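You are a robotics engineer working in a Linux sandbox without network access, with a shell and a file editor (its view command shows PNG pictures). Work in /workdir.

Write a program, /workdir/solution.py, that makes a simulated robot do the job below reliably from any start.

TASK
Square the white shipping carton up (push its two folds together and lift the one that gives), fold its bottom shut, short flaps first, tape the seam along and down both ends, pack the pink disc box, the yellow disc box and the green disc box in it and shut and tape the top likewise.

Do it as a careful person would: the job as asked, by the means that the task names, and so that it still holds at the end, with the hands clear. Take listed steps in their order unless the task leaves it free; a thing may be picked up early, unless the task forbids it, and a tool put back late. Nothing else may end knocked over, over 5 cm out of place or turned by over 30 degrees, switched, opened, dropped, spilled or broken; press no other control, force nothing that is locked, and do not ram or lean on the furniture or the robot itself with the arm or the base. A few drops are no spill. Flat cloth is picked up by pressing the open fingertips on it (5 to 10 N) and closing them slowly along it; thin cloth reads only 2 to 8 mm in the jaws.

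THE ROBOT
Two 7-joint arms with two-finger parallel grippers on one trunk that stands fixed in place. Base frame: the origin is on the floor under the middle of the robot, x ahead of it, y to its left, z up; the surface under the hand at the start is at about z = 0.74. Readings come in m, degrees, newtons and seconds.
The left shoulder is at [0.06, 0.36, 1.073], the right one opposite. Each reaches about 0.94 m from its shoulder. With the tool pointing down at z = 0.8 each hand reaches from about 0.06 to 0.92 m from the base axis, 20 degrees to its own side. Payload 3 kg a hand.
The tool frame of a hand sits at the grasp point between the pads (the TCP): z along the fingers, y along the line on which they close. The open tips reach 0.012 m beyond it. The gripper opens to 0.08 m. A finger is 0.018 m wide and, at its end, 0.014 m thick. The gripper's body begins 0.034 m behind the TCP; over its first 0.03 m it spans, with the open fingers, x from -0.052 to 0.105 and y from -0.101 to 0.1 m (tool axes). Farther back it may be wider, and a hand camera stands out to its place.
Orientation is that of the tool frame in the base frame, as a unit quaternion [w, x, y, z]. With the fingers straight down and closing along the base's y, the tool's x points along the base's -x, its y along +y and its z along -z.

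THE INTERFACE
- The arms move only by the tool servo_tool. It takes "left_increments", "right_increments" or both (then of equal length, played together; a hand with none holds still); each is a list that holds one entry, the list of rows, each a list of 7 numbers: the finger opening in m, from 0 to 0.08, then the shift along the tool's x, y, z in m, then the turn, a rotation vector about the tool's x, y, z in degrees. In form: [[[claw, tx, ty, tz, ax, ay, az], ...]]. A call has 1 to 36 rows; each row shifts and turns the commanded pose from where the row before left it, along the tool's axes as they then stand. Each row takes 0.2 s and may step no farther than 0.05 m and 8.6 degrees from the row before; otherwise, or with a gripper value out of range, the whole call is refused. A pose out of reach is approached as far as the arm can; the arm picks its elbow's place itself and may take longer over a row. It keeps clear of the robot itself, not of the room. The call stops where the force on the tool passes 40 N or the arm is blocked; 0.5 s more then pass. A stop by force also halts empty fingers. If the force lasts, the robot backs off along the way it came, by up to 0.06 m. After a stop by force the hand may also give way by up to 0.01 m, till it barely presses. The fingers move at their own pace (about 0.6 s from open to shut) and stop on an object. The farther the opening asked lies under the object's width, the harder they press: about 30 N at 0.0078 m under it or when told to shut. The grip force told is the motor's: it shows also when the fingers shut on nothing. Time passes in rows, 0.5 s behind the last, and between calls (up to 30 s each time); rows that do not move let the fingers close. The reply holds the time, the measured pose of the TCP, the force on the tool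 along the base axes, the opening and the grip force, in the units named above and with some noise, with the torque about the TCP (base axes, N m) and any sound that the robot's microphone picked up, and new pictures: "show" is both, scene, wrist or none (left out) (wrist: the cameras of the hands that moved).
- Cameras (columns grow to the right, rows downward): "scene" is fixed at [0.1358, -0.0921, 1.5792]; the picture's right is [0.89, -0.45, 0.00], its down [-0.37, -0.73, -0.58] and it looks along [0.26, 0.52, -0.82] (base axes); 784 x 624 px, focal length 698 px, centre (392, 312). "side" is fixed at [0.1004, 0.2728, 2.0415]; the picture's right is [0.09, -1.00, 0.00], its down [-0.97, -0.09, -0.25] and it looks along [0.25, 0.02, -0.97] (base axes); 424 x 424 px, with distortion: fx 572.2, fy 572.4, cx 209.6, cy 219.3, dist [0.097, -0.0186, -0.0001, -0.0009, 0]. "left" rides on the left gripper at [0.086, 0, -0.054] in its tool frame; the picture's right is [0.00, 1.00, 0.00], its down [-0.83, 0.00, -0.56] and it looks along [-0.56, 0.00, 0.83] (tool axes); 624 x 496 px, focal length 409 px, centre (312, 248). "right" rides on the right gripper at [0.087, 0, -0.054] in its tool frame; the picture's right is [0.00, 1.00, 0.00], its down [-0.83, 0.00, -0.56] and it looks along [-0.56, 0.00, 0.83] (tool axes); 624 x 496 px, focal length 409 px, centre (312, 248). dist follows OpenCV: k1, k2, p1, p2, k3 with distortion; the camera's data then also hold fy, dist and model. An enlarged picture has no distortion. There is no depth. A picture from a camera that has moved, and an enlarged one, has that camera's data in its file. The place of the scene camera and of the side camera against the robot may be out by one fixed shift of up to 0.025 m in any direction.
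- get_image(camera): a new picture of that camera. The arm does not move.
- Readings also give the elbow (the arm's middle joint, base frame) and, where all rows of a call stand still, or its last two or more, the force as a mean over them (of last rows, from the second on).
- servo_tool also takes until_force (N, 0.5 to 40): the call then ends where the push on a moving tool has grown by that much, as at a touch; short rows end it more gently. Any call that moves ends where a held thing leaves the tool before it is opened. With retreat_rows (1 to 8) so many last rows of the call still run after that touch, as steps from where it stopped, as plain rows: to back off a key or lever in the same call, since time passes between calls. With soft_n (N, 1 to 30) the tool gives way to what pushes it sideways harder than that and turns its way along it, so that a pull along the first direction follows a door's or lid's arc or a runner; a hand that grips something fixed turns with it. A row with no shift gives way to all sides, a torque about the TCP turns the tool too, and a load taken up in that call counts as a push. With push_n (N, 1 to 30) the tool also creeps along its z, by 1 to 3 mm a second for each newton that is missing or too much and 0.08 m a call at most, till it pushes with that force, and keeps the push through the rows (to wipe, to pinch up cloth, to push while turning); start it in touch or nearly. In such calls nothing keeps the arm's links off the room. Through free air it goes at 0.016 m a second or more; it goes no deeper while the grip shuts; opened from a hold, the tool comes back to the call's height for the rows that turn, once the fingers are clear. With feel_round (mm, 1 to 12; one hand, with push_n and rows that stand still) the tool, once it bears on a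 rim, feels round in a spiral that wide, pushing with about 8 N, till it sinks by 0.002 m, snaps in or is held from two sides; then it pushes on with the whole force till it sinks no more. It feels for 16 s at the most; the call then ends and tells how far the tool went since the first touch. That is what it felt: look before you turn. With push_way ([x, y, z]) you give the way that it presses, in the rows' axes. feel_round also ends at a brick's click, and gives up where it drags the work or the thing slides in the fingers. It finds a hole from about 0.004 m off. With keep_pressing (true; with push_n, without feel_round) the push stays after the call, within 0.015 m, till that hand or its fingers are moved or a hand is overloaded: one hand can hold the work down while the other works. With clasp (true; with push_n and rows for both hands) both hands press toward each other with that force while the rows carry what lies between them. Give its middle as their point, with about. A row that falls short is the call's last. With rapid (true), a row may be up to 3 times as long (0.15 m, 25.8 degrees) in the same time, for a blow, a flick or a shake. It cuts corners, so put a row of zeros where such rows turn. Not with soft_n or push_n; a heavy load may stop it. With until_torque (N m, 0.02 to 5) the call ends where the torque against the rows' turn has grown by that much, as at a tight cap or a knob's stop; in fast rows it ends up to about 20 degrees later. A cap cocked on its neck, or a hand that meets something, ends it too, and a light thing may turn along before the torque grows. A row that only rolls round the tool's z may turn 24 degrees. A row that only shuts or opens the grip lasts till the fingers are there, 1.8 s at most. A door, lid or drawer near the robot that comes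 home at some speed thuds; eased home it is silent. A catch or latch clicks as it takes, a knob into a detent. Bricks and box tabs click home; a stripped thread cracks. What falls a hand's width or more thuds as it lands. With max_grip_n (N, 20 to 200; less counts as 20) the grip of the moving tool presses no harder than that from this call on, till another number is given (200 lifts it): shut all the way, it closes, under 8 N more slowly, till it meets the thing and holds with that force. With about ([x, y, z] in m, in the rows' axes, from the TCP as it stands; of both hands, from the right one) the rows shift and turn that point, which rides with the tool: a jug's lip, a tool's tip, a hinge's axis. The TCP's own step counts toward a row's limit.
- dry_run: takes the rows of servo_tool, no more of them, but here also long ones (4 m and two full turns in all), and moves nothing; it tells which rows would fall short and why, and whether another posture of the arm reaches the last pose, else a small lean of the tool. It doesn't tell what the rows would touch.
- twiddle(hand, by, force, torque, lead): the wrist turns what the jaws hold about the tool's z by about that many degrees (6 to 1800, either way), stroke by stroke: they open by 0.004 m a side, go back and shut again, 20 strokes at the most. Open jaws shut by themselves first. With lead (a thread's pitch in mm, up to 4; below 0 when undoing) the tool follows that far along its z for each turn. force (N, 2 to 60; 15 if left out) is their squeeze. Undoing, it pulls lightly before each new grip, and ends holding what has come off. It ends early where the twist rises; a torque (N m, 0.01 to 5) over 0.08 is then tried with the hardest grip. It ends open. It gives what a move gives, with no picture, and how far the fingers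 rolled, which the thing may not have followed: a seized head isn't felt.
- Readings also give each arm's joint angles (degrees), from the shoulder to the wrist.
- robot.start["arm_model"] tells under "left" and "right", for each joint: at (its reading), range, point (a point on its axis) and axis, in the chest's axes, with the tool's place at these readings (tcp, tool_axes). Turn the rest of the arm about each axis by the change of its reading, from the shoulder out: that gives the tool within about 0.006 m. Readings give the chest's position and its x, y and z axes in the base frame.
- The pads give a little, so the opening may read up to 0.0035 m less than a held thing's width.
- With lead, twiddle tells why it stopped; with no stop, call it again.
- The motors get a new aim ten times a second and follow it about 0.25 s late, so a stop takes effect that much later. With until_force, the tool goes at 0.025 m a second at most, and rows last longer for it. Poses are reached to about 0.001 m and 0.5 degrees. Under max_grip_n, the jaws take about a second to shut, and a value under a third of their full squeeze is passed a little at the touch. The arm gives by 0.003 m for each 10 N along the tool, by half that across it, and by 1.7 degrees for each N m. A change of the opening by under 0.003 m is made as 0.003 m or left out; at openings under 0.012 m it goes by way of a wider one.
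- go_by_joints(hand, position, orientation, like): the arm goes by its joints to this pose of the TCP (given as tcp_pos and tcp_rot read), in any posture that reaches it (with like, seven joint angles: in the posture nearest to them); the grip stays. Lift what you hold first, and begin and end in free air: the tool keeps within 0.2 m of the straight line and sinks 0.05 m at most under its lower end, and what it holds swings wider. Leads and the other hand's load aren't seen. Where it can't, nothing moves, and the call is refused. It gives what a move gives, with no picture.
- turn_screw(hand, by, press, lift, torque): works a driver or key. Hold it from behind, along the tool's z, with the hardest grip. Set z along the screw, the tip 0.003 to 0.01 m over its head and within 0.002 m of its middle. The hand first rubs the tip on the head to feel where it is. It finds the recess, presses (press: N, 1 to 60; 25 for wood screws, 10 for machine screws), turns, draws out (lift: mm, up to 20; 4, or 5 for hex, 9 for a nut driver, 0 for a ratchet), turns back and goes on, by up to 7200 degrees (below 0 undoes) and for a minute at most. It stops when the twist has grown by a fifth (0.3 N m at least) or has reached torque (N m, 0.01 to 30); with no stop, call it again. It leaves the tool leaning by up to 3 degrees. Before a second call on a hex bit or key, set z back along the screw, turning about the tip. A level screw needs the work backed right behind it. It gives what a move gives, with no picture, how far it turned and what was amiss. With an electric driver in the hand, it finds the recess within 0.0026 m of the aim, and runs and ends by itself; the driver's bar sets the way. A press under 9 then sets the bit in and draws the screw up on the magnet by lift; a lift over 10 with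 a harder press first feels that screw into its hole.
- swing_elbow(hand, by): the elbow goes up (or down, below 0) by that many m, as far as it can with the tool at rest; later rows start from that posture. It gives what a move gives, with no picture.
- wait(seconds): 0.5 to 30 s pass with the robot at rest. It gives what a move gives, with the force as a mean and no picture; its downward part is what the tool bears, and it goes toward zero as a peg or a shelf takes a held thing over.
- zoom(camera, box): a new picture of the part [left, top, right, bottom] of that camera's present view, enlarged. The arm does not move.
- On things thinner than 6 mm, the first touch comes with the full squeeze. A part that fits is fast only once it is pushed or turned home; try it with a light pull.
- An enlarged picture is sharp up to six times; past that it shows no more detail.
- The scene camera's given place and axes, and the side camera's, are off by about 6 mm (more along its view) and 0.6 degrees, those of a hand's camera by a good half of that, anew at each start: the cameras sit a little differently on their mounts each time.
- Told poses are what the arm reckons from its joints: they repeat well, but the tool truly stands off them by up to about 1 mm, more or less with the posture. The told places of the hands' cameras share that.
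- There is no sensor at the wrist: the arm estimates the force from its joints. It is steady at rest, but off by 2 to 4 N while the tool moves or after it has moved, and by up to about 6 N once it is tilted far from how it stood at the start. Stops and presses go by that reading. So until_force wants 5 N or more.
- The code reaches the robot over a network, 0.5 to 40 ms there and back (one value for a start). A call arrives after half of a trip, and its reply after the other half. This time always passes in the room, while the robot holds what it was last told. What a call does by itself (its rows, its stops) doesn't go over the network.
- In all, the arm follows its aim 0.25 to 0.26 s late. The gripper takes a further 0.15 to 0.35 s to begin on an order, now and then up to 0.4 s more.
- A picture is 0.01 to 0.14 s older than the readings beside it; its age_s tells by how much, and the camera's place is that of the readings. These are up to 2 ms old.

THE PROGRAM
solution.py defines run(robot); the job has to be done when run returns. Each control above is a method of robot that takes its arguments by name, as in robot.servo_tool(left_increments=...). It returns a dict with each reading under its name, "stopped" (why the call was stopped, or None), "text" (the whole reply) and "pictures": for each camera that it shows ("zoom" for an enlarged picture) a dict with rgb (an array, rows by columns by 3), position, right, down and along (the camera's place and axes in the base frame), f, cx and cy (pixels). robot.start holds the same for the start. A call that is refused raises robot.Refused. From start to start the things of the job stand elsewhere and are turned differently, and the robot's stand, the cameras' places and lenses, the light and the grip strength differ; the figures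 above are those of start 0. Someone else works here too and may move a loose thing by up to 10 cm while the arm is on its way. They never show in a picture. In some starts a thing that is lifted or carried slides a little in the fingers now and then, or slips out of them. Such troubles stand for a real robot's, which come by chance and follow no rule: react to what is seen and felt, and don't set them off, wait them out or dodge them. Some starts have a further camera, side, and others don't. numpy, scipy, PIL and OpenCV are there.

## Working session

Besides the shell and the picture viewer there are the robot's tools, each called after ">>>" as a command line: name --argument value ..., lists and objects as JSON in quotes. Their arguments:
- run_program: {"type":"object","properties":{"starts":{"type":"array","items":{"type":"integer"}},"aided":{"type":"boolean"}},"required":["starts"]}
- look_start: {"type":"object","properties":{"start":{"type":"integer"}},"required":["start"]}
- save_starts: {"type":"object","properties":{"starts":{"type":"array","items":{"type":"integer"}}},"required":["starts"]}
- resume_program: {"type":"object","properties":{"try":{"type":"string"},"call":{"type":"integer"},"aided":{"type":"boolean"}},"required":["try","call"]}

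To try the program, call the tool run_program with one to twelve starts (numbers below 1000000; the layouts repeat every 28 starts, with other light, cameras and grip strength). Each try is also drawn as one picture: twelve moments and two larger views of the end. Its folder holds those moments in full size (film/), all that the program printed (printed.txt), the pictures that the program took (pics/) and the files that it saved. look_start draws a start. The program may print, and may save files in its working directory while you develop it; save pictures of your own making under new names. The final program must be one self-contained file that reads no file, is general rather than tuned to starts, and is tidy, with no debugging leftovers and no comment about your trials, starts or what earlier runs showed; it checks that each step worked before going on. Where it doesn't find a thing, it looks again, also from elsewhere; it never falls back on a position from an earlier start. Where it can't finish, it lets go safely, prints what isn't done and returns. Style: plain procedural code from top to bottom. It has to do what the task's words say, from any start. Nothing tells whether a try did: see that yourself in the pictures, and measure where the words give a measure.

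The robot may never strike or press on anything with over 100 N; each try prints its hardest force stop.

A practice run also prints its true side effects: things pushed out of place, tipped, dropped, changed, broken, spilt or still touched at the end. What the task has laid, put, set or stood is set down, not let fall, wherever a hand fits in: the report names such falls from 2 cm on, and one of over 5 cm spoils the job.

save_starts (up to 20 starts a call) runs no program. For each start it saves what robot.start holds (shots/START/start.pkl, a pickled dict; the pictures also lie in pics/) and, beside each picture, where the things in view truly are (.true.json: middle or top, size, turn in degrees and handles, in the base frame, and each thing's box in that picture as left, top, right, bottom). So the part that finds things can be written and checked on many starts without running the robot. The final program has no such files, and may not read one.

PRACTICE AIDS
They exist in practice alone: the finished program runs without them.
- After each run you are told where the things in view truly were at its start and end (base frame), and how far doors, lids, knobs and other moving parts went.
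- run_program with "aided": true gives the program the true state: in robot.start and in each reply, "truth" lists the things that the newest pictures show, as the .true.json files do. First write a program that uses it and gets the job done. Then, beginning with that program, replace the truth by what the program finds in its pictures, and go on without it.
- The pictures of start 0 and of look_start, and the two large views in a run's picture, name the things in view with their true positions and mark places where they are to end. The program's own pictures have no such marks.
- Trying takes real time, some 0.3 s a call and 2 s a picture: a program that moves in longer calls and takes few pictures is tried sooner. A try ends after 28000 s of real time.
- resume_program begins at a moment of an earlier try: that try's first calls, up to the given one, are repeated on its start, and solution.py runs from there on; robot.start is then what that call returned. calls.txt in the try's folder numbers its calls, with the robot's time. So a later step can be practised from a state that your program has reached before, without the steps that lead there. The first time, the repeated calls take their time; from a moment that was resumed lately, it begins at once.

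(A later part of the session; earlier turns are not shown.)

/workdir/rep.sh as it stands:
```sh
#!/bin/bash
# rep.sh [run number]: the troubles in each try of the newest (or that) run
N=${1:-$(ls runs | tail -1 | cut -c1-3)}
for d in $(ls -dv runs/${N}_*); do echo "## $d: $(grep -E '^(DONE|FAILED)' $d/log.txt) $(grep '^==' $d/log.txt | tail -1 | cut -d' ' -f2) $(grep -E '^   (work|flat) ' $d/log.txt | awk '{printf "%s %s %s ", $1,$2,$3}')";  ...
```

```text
truly, at the start (base frame, m): white shipping carton middle [0.632, 0.17, 0.741], turned -165.0 degrees; disc box middle [0.506, 0.516, 0.778], turned 111.0 degrees; white shipping carton inside top [0.62, 0.213, 0.813], turned -165.0 degrees; disc box middle [0.417, 0.399, 0.778], turned -114.0 degrees; disc box middle [0.689, 0.491, 0.778], turned 152.0 degrees; white shipping carton back top flap middle [0.519, 0.051, 0.75], turned to 0.0 degrees (shut 90.0, open 0.0); red tape gun middle [0.589, -0.136, 0.769], turned 10.0 degrees; white shipping carton front top flap middle [0.654, 0.087, 0.741], turned to 0.0 degrees (shut 90.0, open 0.0); white shipping carton left top flap middle [0.682, 0.098, 0.747], turned to 0.0 degrees (shut 90.0, open 0.0); white shipping carton back wall middle [0.497, 0.134, 0.75], turned to 178.0 degrees (shut 90.0, open 0.0); white shipping carton left wall middle [0.661, 0.178, 0.747], turned to 2.0 degrees (shut 90.0, open 0.0); white shipping carton back bottom flap middle [0.475, 0.216, 0.75], turned to 0.0 degrees (shut 90.0, open 0.0); white shipping carton right bottom flap middle [0.447, 0.205, 0.744], turned to -0.0 degrees (shut 90.0, open 0.0); white shipping carton front bottom flap middle [0.61, 0.252, 0.741], turned to 0.0 degrees (shut 90.0, open 0.0); white shipping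 carton left bottom flap middle [0.64, 0.257, 0.747], turned to 0.0 degrees (shut 90.0, open 0.0); leaflet middle [0.909, 0.17, 0.873], turned -90.0 degrees
truly, at the end (base frame, m): white shipping carton middle [0.541, 0.181, 0.791], turned 0.0 degrees; disc box middle [0.59, 0.139, 0.784], turned 1.0 degrees; white shipping carton inside top [0.542, 0.11, 0.747], turned 0.0 degrees; disc box middle [0.588, 0.082, 0.784], turned 0.0 degrees; disc box middle [0.689, 0.491, 0.778], turned 152.0 degrees; white shipping carton left top flap middle [0.441, 0.109, 0.873], turned to 1.3 degrees (shut 90.0, open 0.0); white shipping carton back top flap middle [0.542, 0.008, 0.86], turned to -58.4 degrees (shut 90.0, open 0.0); white shipping carton front top flap middle [0.541, 0.211, 0.86], turned to -57.8 degrees (shut 90.0, open 0.0); white shipping carton right top flap middle [0.643, 0.11, 0.873], turned to 0.9 degrees (shut 90.0, open 0.0); white shipping carton back wall middle [0.542, 0.038, 0.791], turned to 90.2 degrees (shut 90.0, open 0.0)
truly, parts that move: white shipping carton back top flap turns from 90 (shut) to 0 (open) degrees: 0 at the start, -106.8 to 2.7 on the way, -58.4 at the end; white shipping carton front top flap turns from 90 (shut) to 0 (open) degrees: 0 at the start, -106.2 to 2.2 on the way, -57.8 at the end; white shipping carton left top flap turns from 90 (shut) to 0 (open) degrees: 0 at the start, 0 to 1.4 on the way, 1.3 at the end; white shipping carton back wall turns from 90 (shut) to 0 (open) degrees: 178 at the start, 48.9 to 178 on the way, 90.2 at the end; white shipping carton left wall turns from 90 (shut) to 0 (open) degrees: 2 at the start, 2 to 131.1 on the way, 89.8 at the end; white shipping carton back bottom flap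 turns from 90 (shut) to 0 (open) degrees: 0 at the start, -1.7 to 90.4 on the way, 90 at the end; white shipping carton right bottom flap turns from 90 (shut) to 0 (open) degrees: -0 at the start, -0 to 110.1 on the way, 89.8 at the end; white shipping carton front bottom flap turns from 90 (shut) to 0 (open) degrees: 0 at the start, -1.5 to 90.3 on the way, 90.1 at the end

start 33: the program ran to its end; ended at 1118 s after 461 calls; force stops 1, the hardest at 40 N; side effects: none; picture: runs/083_start33/film.png
truly, at the start (base frame, m): white shipping carton middle [0.45, 0.295, 0.741], turned -58.0 degrees; disc box middle [0.44, 0.49, 0.778], turned -171.0 degrees; white shipping carton inside top [0.412, 0.272, 0.813], turned -58.0 degrees; disc box middle [0.562, 0.467, 0.778], turned -57.0 degrees; disc box middle [0.529, 0.583, 0.778], turned -122.0 degrees; white shipping carton right bottom flap middle [0.47, 0.107, 0.744], turned to -0.0 degrees (shut 90.0, open 0.0); white shipping carton back bottom flap middle [0.452, 0.131, 0.75], turned to 0.0 degrees (shut 90.0, open 0.0); red tape gun middle [0.615, -0.109, 0.769], turned 6.0 degrees; white shipping carton right wall middle [0.54, 0.151, 0.744], turned to 2.0 degrees (shut 90.0, open 0.0); white shipping carton back wall middle [0.524, 0.176, 0.75], turned to 178.0 degrees (shut 90.0, open 0.0); white shipping carton right top flap middle [0.61, 0.194, 0.744], turned to -0.0 degrees (shut 90.0, open 0.0); white shipping carton back top flap middle [0.597, 0.221, 0.75], turned to 0.0 degrees (shut 90.0, open 0.0); white shipping carton left wall middle [0.434, 0.321, 0.747], turned to 2.0 degrees (shut 90.0, open 0.0); white shipping carton left bottom flap middle [0.365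, 0.277, 0.747], turned to 0.0 degrees (shut 90.0, open 0.0); white shipping carton left top flap middle [0.504, 0.364, 0.747], turned to 0.0 degrees (shut 90.0, open 0.0); white shipping carton front bottom flap middle [0.378, 0.25, 0.741], turned to 0.0 degrees (shut 90.0, open 0.0)
truly, at the end (base frame, m): white shipping carton middle [0.571, 0.179, 0.791], turned 1.0 degrees; disc box middle [0.619, 0.133, 0.784], turned 1.0 degrees; white shipping carton inside top [0.572, 0.107, 0.747], turned 1.0 degrees; disc box middle [0.62, 0.079, 0.784], turned 1.0 degrees; disc box middle [0.526, 0.106, 0.784], turned 1.0 degrees; white shipping carton left top flap middle [0.506, 0.106, 0.838], turned to 90.0 degrees (shut 90.0, open 0.0); white shipping carton back top flap middle [0.573, 0.071, 0.841], turned to 90.1 degrees (shut 90.0, open 0.0); white shipping carton front top flap middle [0.571, 0.143, 0.841], turned to 90.3 degrees (shut 90.0, open 0.0)
truly, parts that move: white shipping carton right bottom flap turns from 90 (shut) to 0 (open) degrees: -0 at the start, -0 to 109.7 on the way, 89.7 at the end; white shipping carton back bottom flap turns from 90 (shut) to 0 (open) degrees: 0 at the start, -1.5 to 90.3 on the way, 90 at the end; white shipping carton right wall turns from 90 (shut) to 0 (open) degrees: 2 at the start, 2 to 130.7 on the way, 89.7 at the end; white shipping carton back wall turns from 90 (shut) to 0 (open) degrees: 178 at the start, 49.3 to 178 on the way, 90.3 at the end; white shipping carton right top flap turns from 90 (shut) to 0 (open) degrees: -0 at the start, -0 to 98.5 on the way, 90 at the end; white shipping carton back top flap turns from 90 (shut) to 0 (open) degrees: 0 at the start, -107.5 to 90.3 on the way,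 90.1 at the end; white shipping carton left wall turns from 90 (shut) to 0 (open) degrees: 2 at the start, 2 to 130.7 on the way, 89.7 at the end; white shipping carton left bottom flap turns from 90 (shut) to 0 (open) degrees: 0 at the start, 0 to 106.3 on the way, 89.7 at the end

start 34: the program ran to its end; ended at 1080 s after 436 calls; force stops 0; side effects: none; picture: runs/083_start34/film.png
truly, at the start (base frame, m): white shipping carton middle [0.515, 0.25, 0.741], turned -8.0 degrees; disc box middle [0.685, 0.446, 0.778], turned -130.0 degrees; white shipping carton inside top [0.509, 0.206, 0.813], turned -8.0 degrees; disc box middle [0.575, 0.428, 0.778], turned -130.0 degrees; disc box middle [0.475, 0.501, 0.778], turned -166.0 degrees; white shipping carton left bottom flap middle [0.473, 0.174, 0.747], turned to 0.0 degrees (shut 90.0, open 0.0); white shipping carton front bottom flap middle [0.503, 0.166, 0.741], turned to 0.0 degrees (shut 90.0, open 0.0); white shipping carton left top flap middle [0.497, 0.336, 0.747], turned to 0.0 degrees (shut 90.0, open 0.0); white shipping carton left wall middle [0.485, 0.255, 0.747], turned to 2.0 degrees (shut 90.0, open 0.0); white shipping carton front top flap middle [0.527, 0.335, 0.742], turned to 0.0 degrees (shut 90.0, open 0.0); white shipping carton back bottom flap middle [0.641, 0.146, 0.75], turned to 0.0 degrees (shut 90.0, open 0.0); red tape gun middle [0.626, -0.116, 0.769], turned 23.0 degrees; white shipping carton back wall middle [0.653, 0.23, 0.75], turned to 178.0 degrees (shut 90.0, open 0.0)
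truly, at the end (base frame, m): white shipping carton middle [0.539, 0.234, 0.791], turned 7.0 degrees; disc box middle [0.592, 0.194, 0.784], turned 6.0 degrees; white shipping carton inside top [0.548, 0.163, 0.747], turned 7.0 degrees; disc box middle [0.596, 0.143, 0.784], turned 8.0 degrees; disc box middle [0.504, 0.155, 0.784], turned -174.0 degrees; white shipping carton left top flap middle [0.483, 0.155, 0.838], turned to 89.9 degrees (shut 90.0, open 0.0); white shipping carton back top flap middle [0.553, 0.127, 0.841], turned to 90.1 degrees (shut 90.0, open 0.0); white shipping carton front top flap middle [0.544, 0.199, 0.841], turned to 90.3 degrees (shut 90.0, open 0.0)
truly, parts that move: white shipping carton left bottom flap turns from 90 (shut) to 0 (open) degrees: 0 at the start, 0 to 104.3 on the way, 89.7 at the end; white shipping carton front bottom flap turns from 90 (shut) to 0 (open) degrees: 0 at the start, -1.5 to 90.3 on the way, 90 at the end; white shipping carton left top flap turns from 90 (shut) to 0 (open) degrees: 0 at the start, 0 to 101.9 on the way, 89.9 at the end; white shipping carton left wall turns from 90 (shut) to 0 (open) degrees: 2 at the start, 2 to 131.5 on the way, 89.8 at the end; white shipping carton front top flap turns from 90 (shut) to 0 (open) degrees: 0 at the start, -106 to 90.3 on the way, 90.3 at the end; white shipping carton back bottom flap turns from 90 (shut) to 0 (open) degrees: 0 at the start, -1.7 to 90.3 on the way, 90 at the end; white shipping carton back wall turns from 90 (shut) to 0 (open) degrees: 178 at the start, 48.5 to 178 on the way, 90.2 at the end; white shipping carton back top flap turns from 90 (shut) to 0 (open) degrees: 0 at the start, -107.6 to 90.4 on the way, 90.1 at the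 end

start 37: the program ran to its end; ended at 1092 s after 444 calls; force stops 0; side effects: none; picture: runs/083_start37/film.png
truly, at the start (base frame, m): disc box middle [0.486, 0.357, 0.778], turned 166.0 degrees; white shipping carton inside top [0.646, 0.228, 0.813], turned -149.0 degrees; disc box middle [0.608, 0.516, 0.778], turned -154.0 degrees; disc box middle [0.692, 0.419, 0.778], turned 119.0 degrees; white shipping carton right wall middle [0.524, 0.101, 0.744], turned to 2.0 degrees (shut 90.0, open 0.0); white shipping carton right bottom flap middle [0.481, 0.171, 0.744], turned to -0.0 degrees (shut 90.0, open 0.0); white shipping carton back wall middle [0.549, 0.117, 0.75], turned to 178.0 degrees (shut 90.0, open 0.0); white shipping carton right top flap middle [0.566, 0.031, 0.744], turned to -0.0 degrees (shut 90.0, open 0.0); white shipping carton back bottom flap middle [0.505, 0.19, 0.75], turned to 0.0 degrees (shut 90.0, open 0.0); white shipping carton back top flap middle [0.594, 0.044, 0.75], turned to 0.0 degrees (shut 90.0, open 0.0); red tape gun middle [0.611, -0.092, 0.769], turned 2.0 degrees; white shipping carton front bottom flap middle [0.624, 0.263, 0.741], turned to 0.0 degrees (shut 90.0, open 0.0); white shipping carton front top flap middle [0.713, 0.117, 0.741], turned to 0.0 degrees (shut 90.0, open 0.0); white shipping carton left bottom flap middle [0.652, 0.275, 0.747], turned to 0.0 degrees (shut 90.0, open 0.0)
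truly, at the end (base frame, m): white shipping carton middle [0.592, 0.198, 0.791], turned 1.0 degrees; white shipping carton inside top [0.593, 0.127, 0.747], turned 1.0 degrees; disc box middle [0.549, 0.125, 0.784], turned 0.0 degrees; white shipping carton left top flap middle [0.527, 0.125, 0.838], turned to 89.9 degrees (shut 90.0, open 0.0); white shipping carton back top flap middle [0.594, 0.09, 0.841], turned to 90.1 degrees (shut 90.0, open 0.0); white shipping carton front top flap middle [0.592, 0.163, 0.841], turned to 90.3 degrees (shut 90.0, open 0.0)
truly, parts that move: white shipping carton right wall turns from 90 (shut) to 0 (open) degrees: 2 at the start, 2 to 131.9 on the way, 89.7 at the end; white shipping carton right bottom flap turns from 90 (shut) to 0 (open) degrees: -0 at the start, -0 to 106 on the way, 89.7 at the end; white shipping carton back wall turns from 90 (shut) to 0 (open) degrees: 178 at the start, 48.1 to 178 on the way, 90.3 at the end; white shipping carton right top flap turns from 90 (shut) to 0 (open) degrees: -0 at the start, -0 to 95.4 on the way, 89.9 at the end; white shipping carton back bottom flap turns from 90 (shut) to 0 (open) degrees: 0 at the start, -1.7 to 90.3 on the way, 90 at the end; white shipping carton back top flap turns from 90 (shut) to 0 (open) degrees: 0 at the start, -106.6 to 90.3 on the way, 90.1 at the end; white shipping carton front bottom flap turns from 90 (shut) to 0 (open) degrees: 0 at the start, -1.5 to 90.3 on the way, 90 at the end; white shipping carton front top flap turns from 90 (shut) to 0 (open) degrees: 0 at the start, -107.7 to 90.3 on the way, 90.3 at the end

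start 45: the program ran to its end; ended at 1109 s after 454 calls; force stops 0; side effects: none; picture: runs/083_start45/film.png
truly, at the start (base frame, m): white shipping carton middle [0.548, 0.256, 0.741], turned -78.0 degrees; disc box middle [0.474, 0.536, 0.778], turned 153.0 degrees; white shipping carton inside top [0.505, 0.246, 0.813], turned -78.0 degrees; disc box middle [0.683, 0.506, 0.778], turned 26.0 degrees; disc box middle [0.577, 0.438, 0.778], turned 83.0 degrees; white shipping carton back bottom flap middle [0.494, 0.101, 0.75], turned to 0.0 degrees (shut 90.0, open 0.0); white shipping carton right bottom flap middle [0.503, 0.072, 0.744], turned to -0.0 degrees (shut 90.0, open 0.0); white shipping carton back wall middle [0.577, 0.119, 0.75], turned to 178.0 degrees (shut 90.0, open 0.0); white shipping carton right wall middle [0.583, 0.089, 0.744], turned to 2.0 degrees (shut 90.0, open 0.0); red tape gun middle [0.573, -0.141, 0.769], turned -6.0 degrees; white shipping carton left bottom flap middle [0.462, 0.268, 0.747], turned to 0.0 degrees (shut 90.0, open 0.0); white shipping carton right top flap middle [0.664, 0.106, 0.744], turned to -0.0 degrees (shut 90.0, open 0.0); white shipping carton back top flap middle [0.661, 0.136, 0.75], turned to 0.0 degrees (shut 90.0, open 0.0); white shipping carton front bottom flap middle [0.465, 0.238, 0.741], turned to 0.0 degrees (shut 90.0, open 0.0); white shipping carton left wall middle [0.542, 0.285, 0.747], turned to 2.0 degrees (shut 90.0, open 0.0); white shipping carton front top flap middle [0.632, 0.273, 0.741], turned to 0.0 degrees (shut 90.0, open 0.0)
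truly, at the end (base frame, m): white shipping carton middle [0.514, 0.183, 0.791], turned 6.0 degrees; white shipping carton inside top [0.522, 0.112, 0.747], turned 6.0 degrees; disc box middle [0.57, 0.092, 0.784], turned 5.0 degrees; white shipping carton back top flap middle [0.526, 0.076, 0.841], turned to 90.2 degrees (shut 90.0, open 0.0); white shipping carton front top flap middle [0.518, 0.148, 0.841], turned to 90.3 degrees (shut 90.0, open 0.0); white shipping carton left top flap middle [0.456, 0.105, 0.838], turned to 90.0 degrees (shut 90.0, open 0.0); white shipping carton back wall middle [0.529, 0.041, 0.791], turned to 90.2 degrees (shut 90.0, open 0.0); white shipping carton right top flap middle [0.587, 0.119, 0.838], turned to 90.0 degrees (shut 90.0, open 0.0)
truly, parts that move: white shipping carton back bottom flap turns from 90 (shut) to 0 (open) degrees: 0 at the start, -1.8 to 90.3 on the way, 90 at the end; white shipping carton right bottom flap turns from 90 (shut) to 0 (open) degrees: -0 at the start, -0 to 109.1 on the way, 89.7 at the end; white shipping carton back wall turns from 90 (shut) to 0 (open) degrees: 178 at the start, 48.3 to 178 on the way, 90.2 at the end; white shipping carton right wall turns from 90 (shut) to 0 (open) degrees: 2 at the start, 2 to 131.7 on the way, 89.8 at the end; white shipping carton left bottom flap turns from 90 (shut) to 0 (open) degrees: 0 at the start, 0 to 107.5 on the way, 89.7 at the end; white shipping carton right top flap turns from 90 (shut) to 0 (open) degrees: -0 at the start, -0 to 101.4 on the way, 90 at the end; white shipping carton back top flap turns from 90 (shut) to 0 (open) degrees: 0 at the start, -107.3 to 90.4 on the way, 90.2 at the end; white shipping carton front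 bottom flap turns from 90 (shut) to 0 (open) degrees: 0 at the start, -1.5 to 90.3 on the way, 90 at the end

start 50: the program ran to its end; ended at 1033 s after 427 calls; force stops 0; side effects: none; picture: runs/083_start50/film.png
truly, at the start (base frame, m): white shipping carton middle [0.57, 0.19, 0.741], turned -90.0 degrees; disc box middle [0.439, 0.422, 0.778], turned 115.0 degrees; white shipping carton inside top [0.525, 0.19, 0.813], turned -90.0 degrees; disc box middle [0.542, 0.429, 0.778], turned 42.0 degrees; disc box middle [0.754, 0.37, 0.778], turned 150.0 degrees; white shipping carton back bottom flap middle [0.485, 0.05, 0.75], turned to 0.0 degrees (shut 90.0, open 0.0); white shipping carton right bottom flap middle [0.488, 0.02, 0.744], turned to -0.0 degrees (shut 90.0, open 0.0); white shipping carton back wall middle [0.57, 0.05, 0.75], turned to 178.0 degrees (shut 90.0, open 0.0); white shipping carton right wall middle [0.57, 0.02, 0.744], turned to 2.0 degrees (shut 90.0, open 0.0); white shipping carton front bottom flap middle [0.485, 0.19, 0.741], turned to 0.0 degrees (shut 90.0, open 0.0); white shipping carton left bottom flap middle [0.488, 0.22, 0.747], turned to 0.0 degrees (shut 90.0, open 0.0); white shipping carton back top flap middle [0.655, 0.05, 0.75], turned to 0.0 degrees (shut 90.0, open 0.0); white shipping carton left wall middle [0.57, 0.22, 0.747], turned to 2.0 degrees (shut 90.0, open 0.0); white shipping carton right top flap middle [0.652, 0.02, 0.744], turned to -0.0 degrees (shut 90.0, open 0.0); white shipping carton front top flap middle [0.655, 0.19, 0.741], turned to 0.0 degrees (shut 90.0, open 0.0); white shipping carton left top flap middle [0.652, 0.22, 0.747], turned to 0.0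 degrees (shut 90.0, open 0.0)
truly, at the end (base frame, m): white shipping carton middle [0.536, 0.149, 0.791], turned 1.0 degrees; disc box middle [0.584, 0.106, 0.784], turned 2.0 degrees; white shipping carton inside top [0.538, 0.077, 0.747], turned 1.0 degrees; disc box middle [0.588, 0.054, 0.784], turned 1.0 degrees; disc box middle [0.491, 0.076, 0.784], turned 1.0 degrees; white shipping carton back top flap middle [0.539, 0.041, 0.841], turned to 90.1 degrees (shut 90.0, open 0.0); white shipping carton left top flap middle [0.472, 0.076, 0.838], turned to 90.0 degrees (shut 90.0, open 0.0); white shipping carton front top flap middle [0.537, 0.113, 0.841], turned to 90.3 degrees (shut 90.0, open 0.0); white shipping carton back wall middle [0.539, 0.006, 0.791], turned to 90.1 degrees (shut 90.0, open 0.0); white shipping carton right top flap middle [0.604, 0.079, 0.838], turned to 90.0 degrees (shut 90.0, open 0.0); white shipping carton left wall middle [0.436, 0.075, 0.791], turned to 89.9 degrees (shut 90.0, open 0.0)
truly, parts that move: white shipping carton back bottom flap turns from 90 (shut) to 0 (open) degrees: 0 at the start, -1.8 to 90.3 on the way, 90 at the end; white shipping carton right bottom flap turns from 90 (shut) to 0 (open) degrees: -0 at the start, -0 to 108.9 on the way, 89.7 at the end; white shipping carton back wall turns from 90 (shut) to 0 (open) degrees: 178 at the start, 48.6 to 178 on the way, 90.1 at the end; white shipping carton right wall turns from 90 (shut) to 0 (open) degrees: 2 at the start, 2 to 131.4 on the way, 89.9 at the end; white shipping carton front bottom flap turns from 90 (shut) to 0 (open) degrees: 0 at the start, -1.5 to 90.3 on the way, 90 at the end; white shipping carton left bottom flap turns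 from 90 (shut) to 0 (open) degrees: 0 at the start, 0 to 106.2 on the way, 89.7 at the end; white shipping carton back top flap turns from 90 (shut) to 0 (open) degrees: 0 at the start, -108.3 to 90.3 on the way, 90.1 at the end; white shipping carton left wall turns from 90 (shut) to 0 (open) degrees: 2 at the start, 2 to 131.4 on the way, 89.9 at the end

start 51: the program ran to its end; ended at 1058 s after 429 calls; force stops 0; side effects: none; picture: runs/083_start51/film.png
truly, at the start (base frame, m): white shipping carton middle [0.546, 0.17, 0.741], turned -86.0 degrees; disc box middle [0.558, 0.343, 0.778], turned 23.0 degrees; white shipping carton inside top [0.501, 0.167, 0.813], turned -86.0 degrees; disc box middle [0.67, 0.312, 0.778], turned -9.0 degrees; disc box middle [0.651, 0.428, 0.778], turned 120.0 degrees; white shipping carton back bottom flap middle [0.469, 0.025, 0.75], turned to 0.0 degrees (shut 90.0, open 0.0); white shipping carton right bottom flap middle [0.475, -0.005, 0.744], turned to -0.0 degrees (shut 90.0, open 0.0); white shipping carton back wall middle [0.555, 0.03, 0.75], turned to 178.0 degrees (shut 90.0, open 0.0); white shipping carton front bottom flap middle [0.46, 0.165, 0.741], turned to 0.0 degrees (shut 90.0, open 0.0); white shipping carton right wall middle [0.557, 0.0, 0.744], turned to 2.0 degrees (shut 90.0, open 0.0); white shipping carton left bottom flap middle [0.462, 0.195, 0.747], turned to 0.0 degrees (shut 90.0, open 0.0); white shipping carton left wall middle [0.544, 0.2, 0.747], turned to 2.0 degrees (shut 90.0, open 0.0); white shipping carton back top flap middle [0.64, 0.036, 0.75], turned to 0.0 degrees (shut 90.0, open 0.0); white shipping carton right top flap middle [0.638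, 0.006, 0.744], turned to -0.0 degrees (shut 90.0, open 0.0); white shipping carton left top flap middle [0.626, 0.205, 0.747], turned to 0.0 degrees (shut 90.0, open 0.0); white shipping carton front top flap middle [0.631, 0.175, 0.741], turned to 0.0 degrees (shut 90.0, open 0.0)
truly, at the end (base frame, m): white shipping carton middle [0.535, 0.158, 0.791], turned 3.0 degrees; disc box middle [0.585, 0.115, 0.784], turned -178.0 degrees; white shipping carton inside top [0.538, 0.086, 0.747], turned 3.0 degrees; disc box middle [0.586, 0.059, 0.784], turned 3.0 degrees; disc box middle [0.497, 0.083, 0.784], turned -177.0 degrees; white shipping carton back top flap middle [0.54, 0.05, 0.841], turned to 90.1 degrees (shut 90.0, open 0.0); white shipping carton left top flap middle [0.472, 0.083, 0.838], turned to 90.0 degrees (shut 90.0, open 0.0); white shipping carton front top flap middle [0.536, 0.122, 0.841], turned to 90.3 degrees (shut 90.0, open 0.0); white shipping carton right top flap middle [0.604, 0.089, 0.838], turned to 90.0 degrees (shut 90.0, open 0.0); white shipping carton back wall middle [0.542, 0.015, 0.791], turned to 90.2 degrees (shut 90.0, open 0.0); white shipping carton left wall middle [0.437, 0.081, 0.791], turned to 89.7 degrees (shut 90.0, open 0.0)
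truly, parts that move: white shipping carton back bottom flap turns from 90 (shut) to 0 (open) degrees: 0 at the start, -1.7 to 90.3 on the way, 90 at the end; white shipping carton right bottom flap turns from 90 (shut) to 0 (open) degrees: -0 at the start, -0 to 107.8 on the way, 89.7 at the end; white shipping carton back wall turns from 90 (shut) to 0 (open) degrees: 178 at the start, 48.5 to 178 on the way, 90.2 at the end; white shipping carton front bottom flap turns from 90 (shut) to 0 (open) degrees: 0 at the start, -1.5 to 90.3 on the way, 90 at the end; white shipping carton right wall turns from 90 (shut) to 0 (open) degrees: 2 at the start, 2 to 131.5 on the way, 89.7 at the end; white shipping carton left bottom flap turns from 90 (shut) to 0 (open) degrees: 0 at the start, 0 to 108.7 on the way, 89.7 at the end; white shipping carton left wall turns from 90 (shut) to 0 (open) degrees: 2 at the start, 2 to 131.5 on the way, 89.7 at the end; white shipping carton back top flap turns from 90 (shut) to 0 (open) degrees: 0 at the start, -107.1 to 90.3 on the way, 90.1 at the end

start 52: the program ran to its end; ended at 1025 s after 407 calls; force stops 0; side effects: none; picture: runs/083_start52/film.png
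truly, at the start (base frame, m): white shipping carton middle [0.652, 0.175, 0.741], turned -100.0 degrees; disc box middle [0.513, 0.357, 0.778], turned 130.0 degrees; white shipping carton inside top [0.608, 0.183, 0.813], turned -100.0 degrees; disc box middle [0.726, 0.368, 0.778], turned 114.0 degrees; disc box middle [0.638, 0.392, 0.778], turned -73.0 degrees; white shipping carton back bottom flap middle [0.545, 0.052, 0.75], turned to 0.0 degrees (shut 90.0, open 0.0); white shipping carton right bottom flap middle [0.543, 0.022, 0.744], turned to -0.0 degrees (shut 90.0, open 0.0); white shipping carton back wall middle [0.629, 0.038, 0.75], turned to 178.0 degrees (shut 90.0, open 0.0); white shipping carton right wall middle [0.624, 0.008, 0.744], turned to 2.0 degrees (shut 90.0, open 0.0); white shipping carton front bottom flap middle [0.568, 0.19, 0.741], turned to 0.0 degrees (shut 90.0, open 0.0); white shipping carton left bottom flap middle [0.577, 0.219, 0.747], turned to 0.0 degrees (shut 90.0, open 0.0); white shipping carton back top flap middle [0.713, 0.023, 0.75], turned to 0.0 degrees (shut 90.0, open 0.0); white shipping carton right top flap middle [0.705, -0.006, 0.744], turned to -0.0 degrees (shut 90.0, open 0.0); white shipping carton left wall middle [0.658, 0.205, 0.747], turned to 2.0 degrees (shut 90.0, open 0.0); red tape gun middle [0.674, -0.158, 0.769], turned 16.0 degrees; white shipping carton front top flap middle [0.737, 0.161, 0.741], turned to 0.0 degrees (shut 90.0, open 0.0)
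truly, at the end (base frame, m): white shipping carton middle [0.554, 0.145, 0.791], turned 2.0 degrees; disc box middle [0.603, 0.106, 0.784], turned -177.0 degrees; white shipping carton inside top [0.556, 0.074, 0.747], turned 2.0 degrees; disc box middle [0.606, 0.047, 0.784], turned -177.0 degrees; disc box middle [0.508, 0.072, 0.784], turned -178.0 degrees; white shipping carton left top flap middle [0.49, 0.072, 0.838], turned to 90.0 degrees (shut 90.0, open 0.0); white shipping carton back top flap middle [0.558, 0.038, 0.841], turned to 90.1 degrees (shut 90.0, open 0.0); white shipping carton front top flap middle [0.555, 0.11, 0.841], turned to 90.3 degrees (shut 90.0, open 0.0); white shipping carton back wall middle [0.559, 0.002, 0.791], turned to 90.2 degrees (shut 90.0, open 0.0); white shipping carton left wall middle [0.455, 0.07, 0.791], turned to 89.8 degrees (shut 90.0, open 0.0); white shipping carton right top flap middle [0.623, 0.076, 0.838], turned to 90.0 degrees (shut 90.0, open 0.0)
truly, parts that move: white shipping carton back bottom flap turns from 90 (shut) to 0 (open) degrees: 0 at the start, -1.7 to 90.3 on the way, 90 at the end; white shipping carton right bottom flap turns from 90 (shut) to 0 (open) degrees: -0 at the start, -0 to 109 on the way, 89.7 at the end; white shipping carton back wall turns from 90 (shut) to 0 (open) degrees: 178 at the start, 48.8 to 178 on the way, 90.2 at the end; white shipping carton right wall turns from 90 (shut) to 0 (open) degrees: 2 at the start, 2 to 131.2 on the way, 89.8 at the end; white shipping carton front bottom flap turns from 90 (shut) to 0 (open) degrees: 0 at the start, -1.5 to 90.3 on the way, 90 at the end; white shipping carton left bottom flap turns from 90 (shut) to 0 (open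) degrees: 0 at the start, 0 to 106.1 on the way, 89.7 at the end; white shipping carton back top flap turns from 90 (shut) to 0 (open) degrees: 0 at the start, -106 to 90.3 on the way, 90.1 at the end; white shipping carton right top flap turns from 90 (shut) to 0 (open) degrees: -0 at the start, -0 to 100.2 on the way, 90 at the end

start 55: the program ran to its end; ended at 789 s after 355 calls; force stops 0; side effects: none; picture: runs/083_start55/film.png
truly, at the start (base frame, m): disc box middle [0.355, 0.47, 0.778], turned -9.0 degrees; white shipping carton inside top [0.485, 0.364, 0.813], turned -101.0 degrees; disc box middle [0.326, 0.401, 0.778], turned -27.0 degrees; disc box middle [0.486, 0.531, 0.778], turned -111.0 degrees; white shipping carton right wall middle [0.495, 0.189, 0.744], turned to 2.0 degrees (shut 90.0, open 0.0); white shipping carton right top flap middle [0.575, 0.173, 0.744], turned to -0.0 degrees (shut 90.0, open 0.0); white shipping carton back wall middle [0.501, 0.218, 0.75], turned to 178.0 degrees (shut 90.0, open 0.0); white shipping carton right bottom flap middle [0.414, 0.205, 0.744], turned to -0.0 degrees (shut 90.0, open 0.0); white shipping carton back top flap middle [0.585, 0.201, 0.75], turned to 0.0 degrees (shut 90.0, open 0.0); red tape gun middle [0.557, -0.179, 0.769], turned 3.0 degrees; white shipping carton back bottom flap middle [0.417, 0.235, 0.75], turned to 0.0 degrees (shut 90.0, open 0.0); white shipping carton left bottom flap middle [0.454, 0.401, 0.747], turned to 0.0 degrees (shut 90.0, open 0.0); white shipping carton front bottom flap middle [0.445, 0.372, 0.741], turned to 0.0 degrees (shut 90.0, open 0.0); white shipping carton left wall middle [0.535, 0.385, 0.747], turned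 to 2.0 degrees (shut 90.0, open 0.0); leaflet middle [0.785, 0.239, 0.873], turned -93.0 degrees
truly, at the end (base frame, m): white shipping carton middle [0.485, 0.186, 0.791], turned 6.0 degrees; disc box middle [0.533, 0.148, 0.784], turned -174.0 degrees; white shipping carton inside top [0.493, 0.115, 0.747], turned 6.0 degrees; disc box middle [0.54, 0.093, 0.784], turned 6.0 degrees; disc box middle [0.416, 0.507, 0.756], turned -106.0 degrees; white shipping carton front top flap middle [0.482, 0.216, 0.86], turned to -58.0 degrees (shut 90.0, open 0.0); white shipping carton back top flap middle [0.505, 0.013, 0.859], turned to -59.3 degrees (shut 90.0, open 0.0); white shipping carton left top flap middle [0.393, 0.104, 0.873], turned to 1.0 degrees (shut 90.0, open 0.0); white shipping carton right top flap middle [0.594, 0.126, 0.873], turned to 1.0 degrees (shut 90.0, open 0.0); white shipping carton back wall middle [0.501, 0.044, 0.791], turned to 90.2 degrees (shut 90.0, open 0.0)
truly, parts that move: white shipping carton right wall turns from 90 (shut) to 0 (open) degrees: 2 at the start, 2 to 131.3 on the way, 89.8 at the end; white shipping carton right top flap turns from 90 (shut) to 0 (open) degrees: -0 at the start, -0 to 1.3 on the way, 1 at the end; white shipping carton back wall turns from 90 (shut) to 0 (open) degrees: 178 at the start, 48.7 to 178 on the way, 90.2 at the end; white shipping carton right bottom flap turns from 90 (shut) to 0 (open) degrees: -0 at the start, -0 to 108.3 on the way, 89.8 at the end; white shipping carton back top flap turns from 90 (shut) to 0 (open) degrees: 0 at the start, -108.4 to 1.9 on the way, -59.3 at the end; white shipping carton back bottom flap turns from 90 (shut) to 0 (open) degrees: 0 at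 the start, -1.8 to 90.3 on the way, 90 at the end; white shipping carton left bottom flap turns from 90 (shut) to 0 (open) degrees: 0 at the start, 0 to 105 on the way, 89.8 at the end; white shipping carton front bottom flap turns from 90 (shut) to 0 (open) degrees: 0 at the start, -1.5 to 90.3 on the way, 90.1 at the end
```

```bash
cd /workdir && ./rep.sh 083 200 8
```

```text
## runs/083_start29: DONE t=1000 17 work 551,81,0 0.4+0.1 flat 524,96,-5 0.8+1.1 
## runs/083_start30: FAILED pack the green box 13 work 552,101,0 0.5+0.1 flat 570,134,-20 2.1+1.0 
   shift pink 605,335,118 605,435,133 askew 0
     !! t=201.1 right hand : row 3 (row 3: the arm is stretched; short by 0.019 m and 0.0 degrees)
SNAG pack the green box: a move was stopped: stopped (left hand): the held thing left the tool
[snag] t=723.9 | L p=705,311,1101 e=0,0,0 F=-1,1,0 g=0.0 q=7,16,-3,92,2,71,41 | R p=353,-180,1282 e=-1,-1,0 F=-1,-1,-1 q=11,-44,11,128,14,86,-35
SNAG not done pack the green box
SNAG pack the green box: the green is not where it was.
[snag] t=775.0 | L p=774,219,862 e=0,-1,1 F=1,1,0 q=-125,-76,107,77,72,77,108 | R p=353,-180,1282 e=-1,0,0 F=0,0,-1 q=11,-44,11,128,14,86,-35
[snag] t=823.5 | L p=772,221,862 e=0,0,1 F=-1,0,1 q=-123,-85,96,77,84,86,107 | R p=354,-180,1282 e=0,0,0 F=0,0,0 q=12,-44,10,128,14,86,-35
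## runs/083_start31: DONE t=1076 17 work 489,119,6 0.4+0.7 flat 441,89,5 1.1+1.1 
   shift pink 402,462,330 402,422,330 askew -30
## runs/083_start32: FAILED pack the green box 13 work 540,113,0 0.2+0.1 flat 567,182,-10 1.1+1.2 
     !! t=180.9 right hand : row 3 (row 3: the arm is stretched; short by 0.012 m and 0.0 degrees)
SNAG pack the green box: the left arm has no posture for the next move.
[snag] t=670.1 | L p=574,489,1098 e=1,-1,-1 F=-1,1,-2 q=-25,-1,11,115,-1,72,-13 | R p=343,-168,1283 e=0,0,1 F=0,0,0 q=13,-44,11,128,14,87,-34
SNAG not done pack the green box
[snag] t=684.1 | L p=573,489,1100 e=0,0,1 F=0,2,0 q=-26,-1,12,114,-1,72,-13 | R p=343,-168,1283 e=0,0,1 F=0,-1,0 q=13,-45,12,129,14,86,-33
[snag] t=699.2 | L p=574,488,1098 e=-1,0,0 F=0,1,-1 q=-28,-1,14,114,-1,72,-13 | R p=344,-168,1282 e=1,0,0 F=2,0,1 q=12,-45,12,129,14,86,-34
## runs/083_start33: DONE t=1118 17 work 543,109,0 0.2+0.1 flat 486,157,15 1.3+1.0 
     !! t=98.9 stopped in row 10 (right hand):  40 N 
SNAG square the carton up: a move was stopped: stopped in row 10 (right hand):  40 N 
[snag] t=98.9 | L p=448,336,752 e=0,0,0 F=1,0,1 q=8,22,-2,154,10,4,99 | R p=525,-13,753 e=0,0,0 F=1,0,0 q=37,37,0,118,0,25,-65
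SNAG not done square the carton up
   shift green 530,582,238 530,562,238 askew 15
## runs/083_start34: DONE t=1080 17 work 520,166,6 0.4+0.4 flat 475,151,15 2.1+1.1 
     !! t=210.2 right hand : row 3 (row 3: the arm is stretched; short by 0.029 m and 0.0 degrees)
     !! t=580.7 right hand : row 3 (row 3: the arm is stretched; short by 0.006 m and 0.0 degrees)
   shift green 475,499,194 475,459,194 askew 30
## runs/083_start37: DONE t=1092 17 work 521,133,0 0.2+0.3 flat 536,199,5 2.7+1.0 
   shift pink 487,358,166 447,478,211 askew 0
     !! t=216.0 right hand : row 2 (row 2: the arm is stretched; short by 0.01 m and 0.0 degrees)
   shift yellow 608,517,206 588,477,206 askew 30
## runs/083_start45: DONE t=1109 17 work 520,116,6 0.1+0.3 flat 550,230,20 2.2+1.0 
   shift green 577,439,83 697,419,83 askew 0
     ?? t=612.5 left drift from 16,1,4,142,25,33,-84 to -19,14,32,146,22,19,-93 not 12,12,3,145,37,22,-103
   shift pink 474,538,333 474,478,333 askew -42
   shift yellow 684,508,206 604,488,221 askew 30
## runs/083_start50: DONE t=1033 17 work 539,82,0 0.3+0.1 flat 566,133,-10 0.6+0.9 
     !! t=639.6 stopped in row 4 (left hand): the held thing left the tool
SNAG pack the yellow box: a move was stopped: stopped in row 4 (left hand): the held thing left the tool
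[snag] t=639.6 | L p=532,421,868 e=0,0,0 F=-1,-2,-1 g=0.0 q=-11,9,4,142,-1,29,36 | R p=342,-199,1281 e=0,0,-1 F=0,0,0 q=17,-46,6,130,10,87,-34
SNAG not done pack the yellow box
## runs/083_start51: DONE t=1058 17 work 551,101,0 0.4+0.1 flat 509,44,5 0.4+0.9 
   shift yellow 671,311,351 711,311,351 askew 15
## runs/083_start52: DONE t=1025 17 work 551,82,0 0.5+0.1 flat 509,58,-5 0.5+1.1 
## runs/083_start55: FAILED pack the green box 13 work 492,115,6 0.3+0.6 flat 480,109,5 0.8+1.1 
     !! t=640.5 heard: thud
     !! t=640.5 stopped in row 7 (left hand): the held thing left the tool
SNAG pack the yellow box: a move was stopped: stopped in row 7 (left hand): the held thing left the tool
[snag] t=640.5 | L p=404,288,1094 e=0,0,0 F=-2,2,-2 g=0.0 q=-59,-69,52,145,47,92,70 | R p=498,-154,1335 e=1,0,0 F=-1,0,0 q=-86,20,126,90,-15,101,-52
SNAG not done pack the yellow box
     !! t=715.7 stopped in row 12 (left hand): the held thing left the tool
SNAG pack the green box: a move was stopped: stopped in row 12 (left hand): the held thing left the tool
[snag] t=715.7 | L p=483,521,983 e=0,0,0 F=-2,2,-2 g=0.0 q=-22,-9,1,143,0,46,48 | R p=327,-186,1281 e=1,-1,-1 F=1,0,-1 q=9,-49,12,131,16,89,-43
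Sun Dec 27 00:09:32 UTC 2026
```

```bash
cd /workdir && for s in 30 55 32; do echo "#### $s"; sed -n '/^== 1[123] /,$p' runs/083_start$s/log.txt | grep -v "truth\|<snag>" | cut -c1-170 | tail -42; done; head -9 runs/083_start32/log.txt
```

```text
#### 30
== 12 pack the yellow box t=650 call=260 g=30 cpu=59
  see yell 477,362,31 q0.70 err 1,1,0
  again yell 475,362,31 q0.85 err -1,1,0
  again yell 476,360,31 q0.74 err 0,-1,0
  again stancart 555,103,0,-1,1,0,-56,-57 q0.65 err 1,1,0
[in] t=687.9 | L p=590,78,817 e=0,0,0 F=-1,2,3 g=31.1
  see stancart 554,103,0,0,2,0,-58,-58 q0.70 err 0,1,0
     inside [0.19, 0.19]
== 13 pack the green box t=698 call=284 g=35 cpu=61
  see gree 738,426,119 q0.73 err 1,0,0
  again gree 737,427,119 q0.87 err 0,1,0
  again gree 736,426,119 q0.85 err -1,0,0
SNAG Trouble while trying to pack the green box: a move was stopped: stopped (left hand): the held thing left the tool; the commanded pose is now the measured one.
[snag] t=723.9 | L p=705,311,1101 e=0,0,0 F=-1,1,0 g=0.0 q=7,16,-3,92,2,71,41 | R p=353,-180,1282 e=-1,-1,0 F=-1,-1,-1 q=11,-44,11,128,14,86,-35
  see stancart 554,103,0,0,2,0,-58,-57 q0.71 err 0,0,0
     inside [0.0, 0.0]
SNAG not done pack the green box
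  see gree 781,244,36 q0.34 err -1,2,0
  see gree 766,230,126 q0.53 err -16,-12,0
   reach left rank 5.5 J -1,55,52,44,-40,94,-202 -> -21,63,46,78,-48,59,-200 
  again gree 770,227,126 q0.36 err -12,-15,0
  see gree 765,230,125 q0.41 err -17,-12,-1
  see gree 766,230,126 q0.53 err -16,-12,0
  again gree 769,233,119 q0.25 err -13,-9,-7
SNAG Trouble while trying to pack the green box: the green is not where it was.
[snag] t=775.0 | L p=774,219,862 e=0,-1,1 F=1,1,0 q=-125,-76,107,77,72,77,108 | R p=353,-180,1282 e=-1,0,0 F=0,0,-1 q=11,-44,11,128,14,86,-35
  see stancart 554,103,0,0,2,0,-58,-57 q0.70 err 0,0,0
     inside [0.0, 0.0]
SNAG not done pack the green box
  see gree 763,232,126 q0.40 err -19,-10,0
  see gree 766,230,126 q0.54 err -16,-12,0
  again gree 770,225,126 q0.35 err -12,-17,0
  see gree 765,229,125 q0.41 err -17,-13,-1
  see gree 766,230,126 q0.54 err -16,-12,0
   reach left rank 1.7 s -131,-75,77,61,82,108,111 -> -123,-95,92,76,95,87,107 
  again gree 769,233,119 q0.24 err -13,-9,-7
SNAG Trouble while trying to pack the green box: the green is not where it was.
[snag] t=823.5 | L p=772,221,862 e=0,0,1 F=-1,0,1 q=-123,-85,96,77,84,86,107 | R p=354,-180,1282 e=0,0,0 F=0,0,0 q=12,-44,10,128,14,86,-35
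  see stancart 555,103,0,0,2,0,-58,-57 q0.70 err 1,0,0
     inside [0.0, 0.0]
SNAG not done pack the green box
FAILED pack the green box
#### 55
[snag] t=640.5 | L p=404,288,1094 e=0,0,0 F=-2,2,-2 g=0.0 q=-59,-69,52,145,47,92,70 | R p=498,-154,1335 e=1,0,0 F=-1,0,0 q=-86,20,126,90,-15,101,-52
  see stancart 493,116,6,0,2,0,-57,-58 q0.72 err 0,1,0
     inside [0.0, 0.0]
SNAG not done pack the yellow box
  see yell 388,317,110 q0.79 err -1,-1,0
  again yell 388,317,110 q0.84 err -1,-1,0
  again yell 389,315,110 q0.78 err 0,-3,0
  again stancart 493,117,6,-1,1,1,-55,-60 q0.64 err 0,2,0
[in] t=686.9 | L p=533,92,818 e=0,0,0 F=-1,0,0 g=30.9
  see stancart 494,115,6,0,2,0,-57,-58 q0.68 err 1,0,0
     inside [0.17, 0.17]
== 13 pack the green box t=697 call=288 g=36 cpu=66
  see gree 486,530,69 q0.79 err 0,-1,0
  again gree 486,531,69 q0.92 err 0,0,0
  again gree 488,532,69 q0.85 err 2,1,0
     !! t=715.7 stopped in row 12 (left hand): the held thing left the tool; the commanded pose is now the measured one
SNAG Trouble while trying to pack the green box: a move was stopped: stopped in row 12 (left hand): the held thing left the tool; the commanded pose is now the measured o
[snag] t=715.7 | L p=483,521,983 e=0,0,0 F=-2,2,-2 g=0.0 q=-22,-9,1,143,0,46,48 | R p=327,-186,1281 e=1,-1,-1 F=1,0,-1 q=9,-49,12,131,16,89,-43
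  see stancart 493,115,6,0,2,0,-56,-58 q0.67 err 0,0,0
     inside [0.0, 0.0]
SNAG not done pack the green box
  see gree 410,488,160 q0.39 err -6,-19,-4
  see gree 284,589,0 q0.00 err -132,82,16
  see gree 413,507,35 q0.41 err -3,0,-39
  see gree 284,589,0 q0.00 err -132,82,16
SNAG Trouble while trying to pack the green box: the green is not found.
[snag] t=744.9 | L p=266,374,1281 e=-1,0,-1 F=0,1,-1 q=9,-66,-9,138,-1,100,-44 | R p=403,-161,1095 e=-1,0,0 F=-2,0,0 q=-11,-30,35,138,19,74,13
  see stancart 494,114,6,0,1,0,-57,-58 q0.67 err 1,-1,0
     inside [0.0, 0.0]
SNAG not done pack the green box
  see gree 394,507,73 q0.37 err -22,0,-1
  see gree 284,589,0 q0.00 err -132,82,16
  see gree 413,507,33 q0.42 err -3,0,-41
  again gree 415,506,31 q0.41 err -1,-1,-43
   shift green 413,507,213 413,487,213 askew 15
  again gree 409,500,40 q0.28 err -7,-7,-34
SNAG Trouble while trying to pack the green box: the green is not where it was.
[snag] t=776.3 | L p=403,500,861 e=0,0,0 F=-2,0,-1 q=-22,-4,0,162,1,22,25 | R p=326,-186,1282 e=0,-1,0 F=2,0,-1 q=6,-49,13,131,18,90,-45
  see stancart 493,115,6,0,2,0,-57,-59 q0.69 err 0,0,0
     inside [0.0, 0.0]
SNAG not done pack the green box
FAILED pack the green box
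#### 32
== 11 pack the pink box t=577 call=218 g=21 cpu=58
  see pink 507,514,111 q0.88 err 1,-2,0
  again pink 508,515,111 q0.90 err 2,-1,0
  again pink 508,516,111 q0.86 err 2,0,0
  again stancart 543,112,0,0,2,0,-56,-58 q0.71 err 2,0,0
[in] t=611.1 | L p=578,139,817 e=0,0,0 F=0,0,0 g=30.9
  see stancart 542,111,0,0,2,0,-57,-57 q0.74 err 1,-1,0
     inside [0.1, 0.21]
== 12 pack the yellow box t=620 call=241 g=26 cpu=61
  see yell 418,398,66 q0.81 err 1,-1,0
  again yell 417,397,66 q0.86 err 0,-2,0
  again yell 416,397,66 q0.75 err -1,-2,0
  again stancart 543,112,0,0,2,0,-55,-58 q0.62 err 2,0,0
[in] t=654.2 | L p=578,84,818 e=0,0,0 F=0,3,1 g=30.9
  see stancart 543,109,0,0,2,0,-57,-57 q0.70 err 1,-1,0
     inside [0.12, 0.17]
== 13 pack the green box t=664 call=265 g=31 cpu=63
  see gree 690,489,151 q0.73 err 1,-2,-1
SNAG Trouble while trying to pack the green box: the left arm has no posture for the next move.
[snag] t=670.1 | L p=574,489,1098 e=1,-1,-1 F=-1,1,-2 q=-25,-1,11,115,-1,72,-13 | R p=343,-168,1283 e=0,0,1 F=0,0,0 q=13,-44,11,128,14,87,-34
  see stancart 542,109,0,0,2,0,-57,-57 q0.69 err 1,-1,0
     inside [0.0, 0.0]
SNAG not done pack the green box
  see gree 691,488,151 q0.73 err 2,-3,-1
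SNAG Trouble while trying to pack the green box: the left arm has no posture for the next move.
[snag] t=684.1 | L p=573,489,1100 e=0,0,1 F=0,2,0 q=-26,-1,12,114,-1,72,-13 | R p=343,-168,1283 e=0,0,1 F=0,-1,0 q=13,-45,12,129,14,86,-33
  see stancart 543,109,0,0,2,0,-56,-57 q0.70 err 1,-1,0
     inside [0.0, 0.0]
SNAG not done pack the green box
  see gree 690,489,151 q0.73 err 1,-2,-1
SNAG Trouble while trying to pack the green box: the left arm has no posture for the next move.
[snag] t=699.2 | L p=574,488,1098 e=-1,0,0 F=0,1,-1 q=-28,-1,14,114,-1,72,-13 | R p=344,-168,1282 e=1,0,0 F=2,0,1 q=12,-45,12,129,14,86,-34
  see stancart 542,109,0,0,2,0,-57,-57 q0.70 err 1,-1,0
     inside [0.0, 0.0]
SNAG not done pack the green box
FAILED pack the green box
== 0 look the table over t=0 call=0 g=0 cpu=0
   table 371,587,0
  see pink 507,514,110 q0.72 err 1,-2,-1
  see yell 419,397,66 q0.72 err 2,-2,0
  see gree 690,490,152 q0.80 err 1,-1,0
  see tapegun 589,-136,9 q0.91 
  see leaf 817,169,0 q0.96 
  see flatcart 565,151,285 q0.66 err 1,-1,0
== 1 bring the flat carton within reach t=5 call=5 g=1 cpu=9
```

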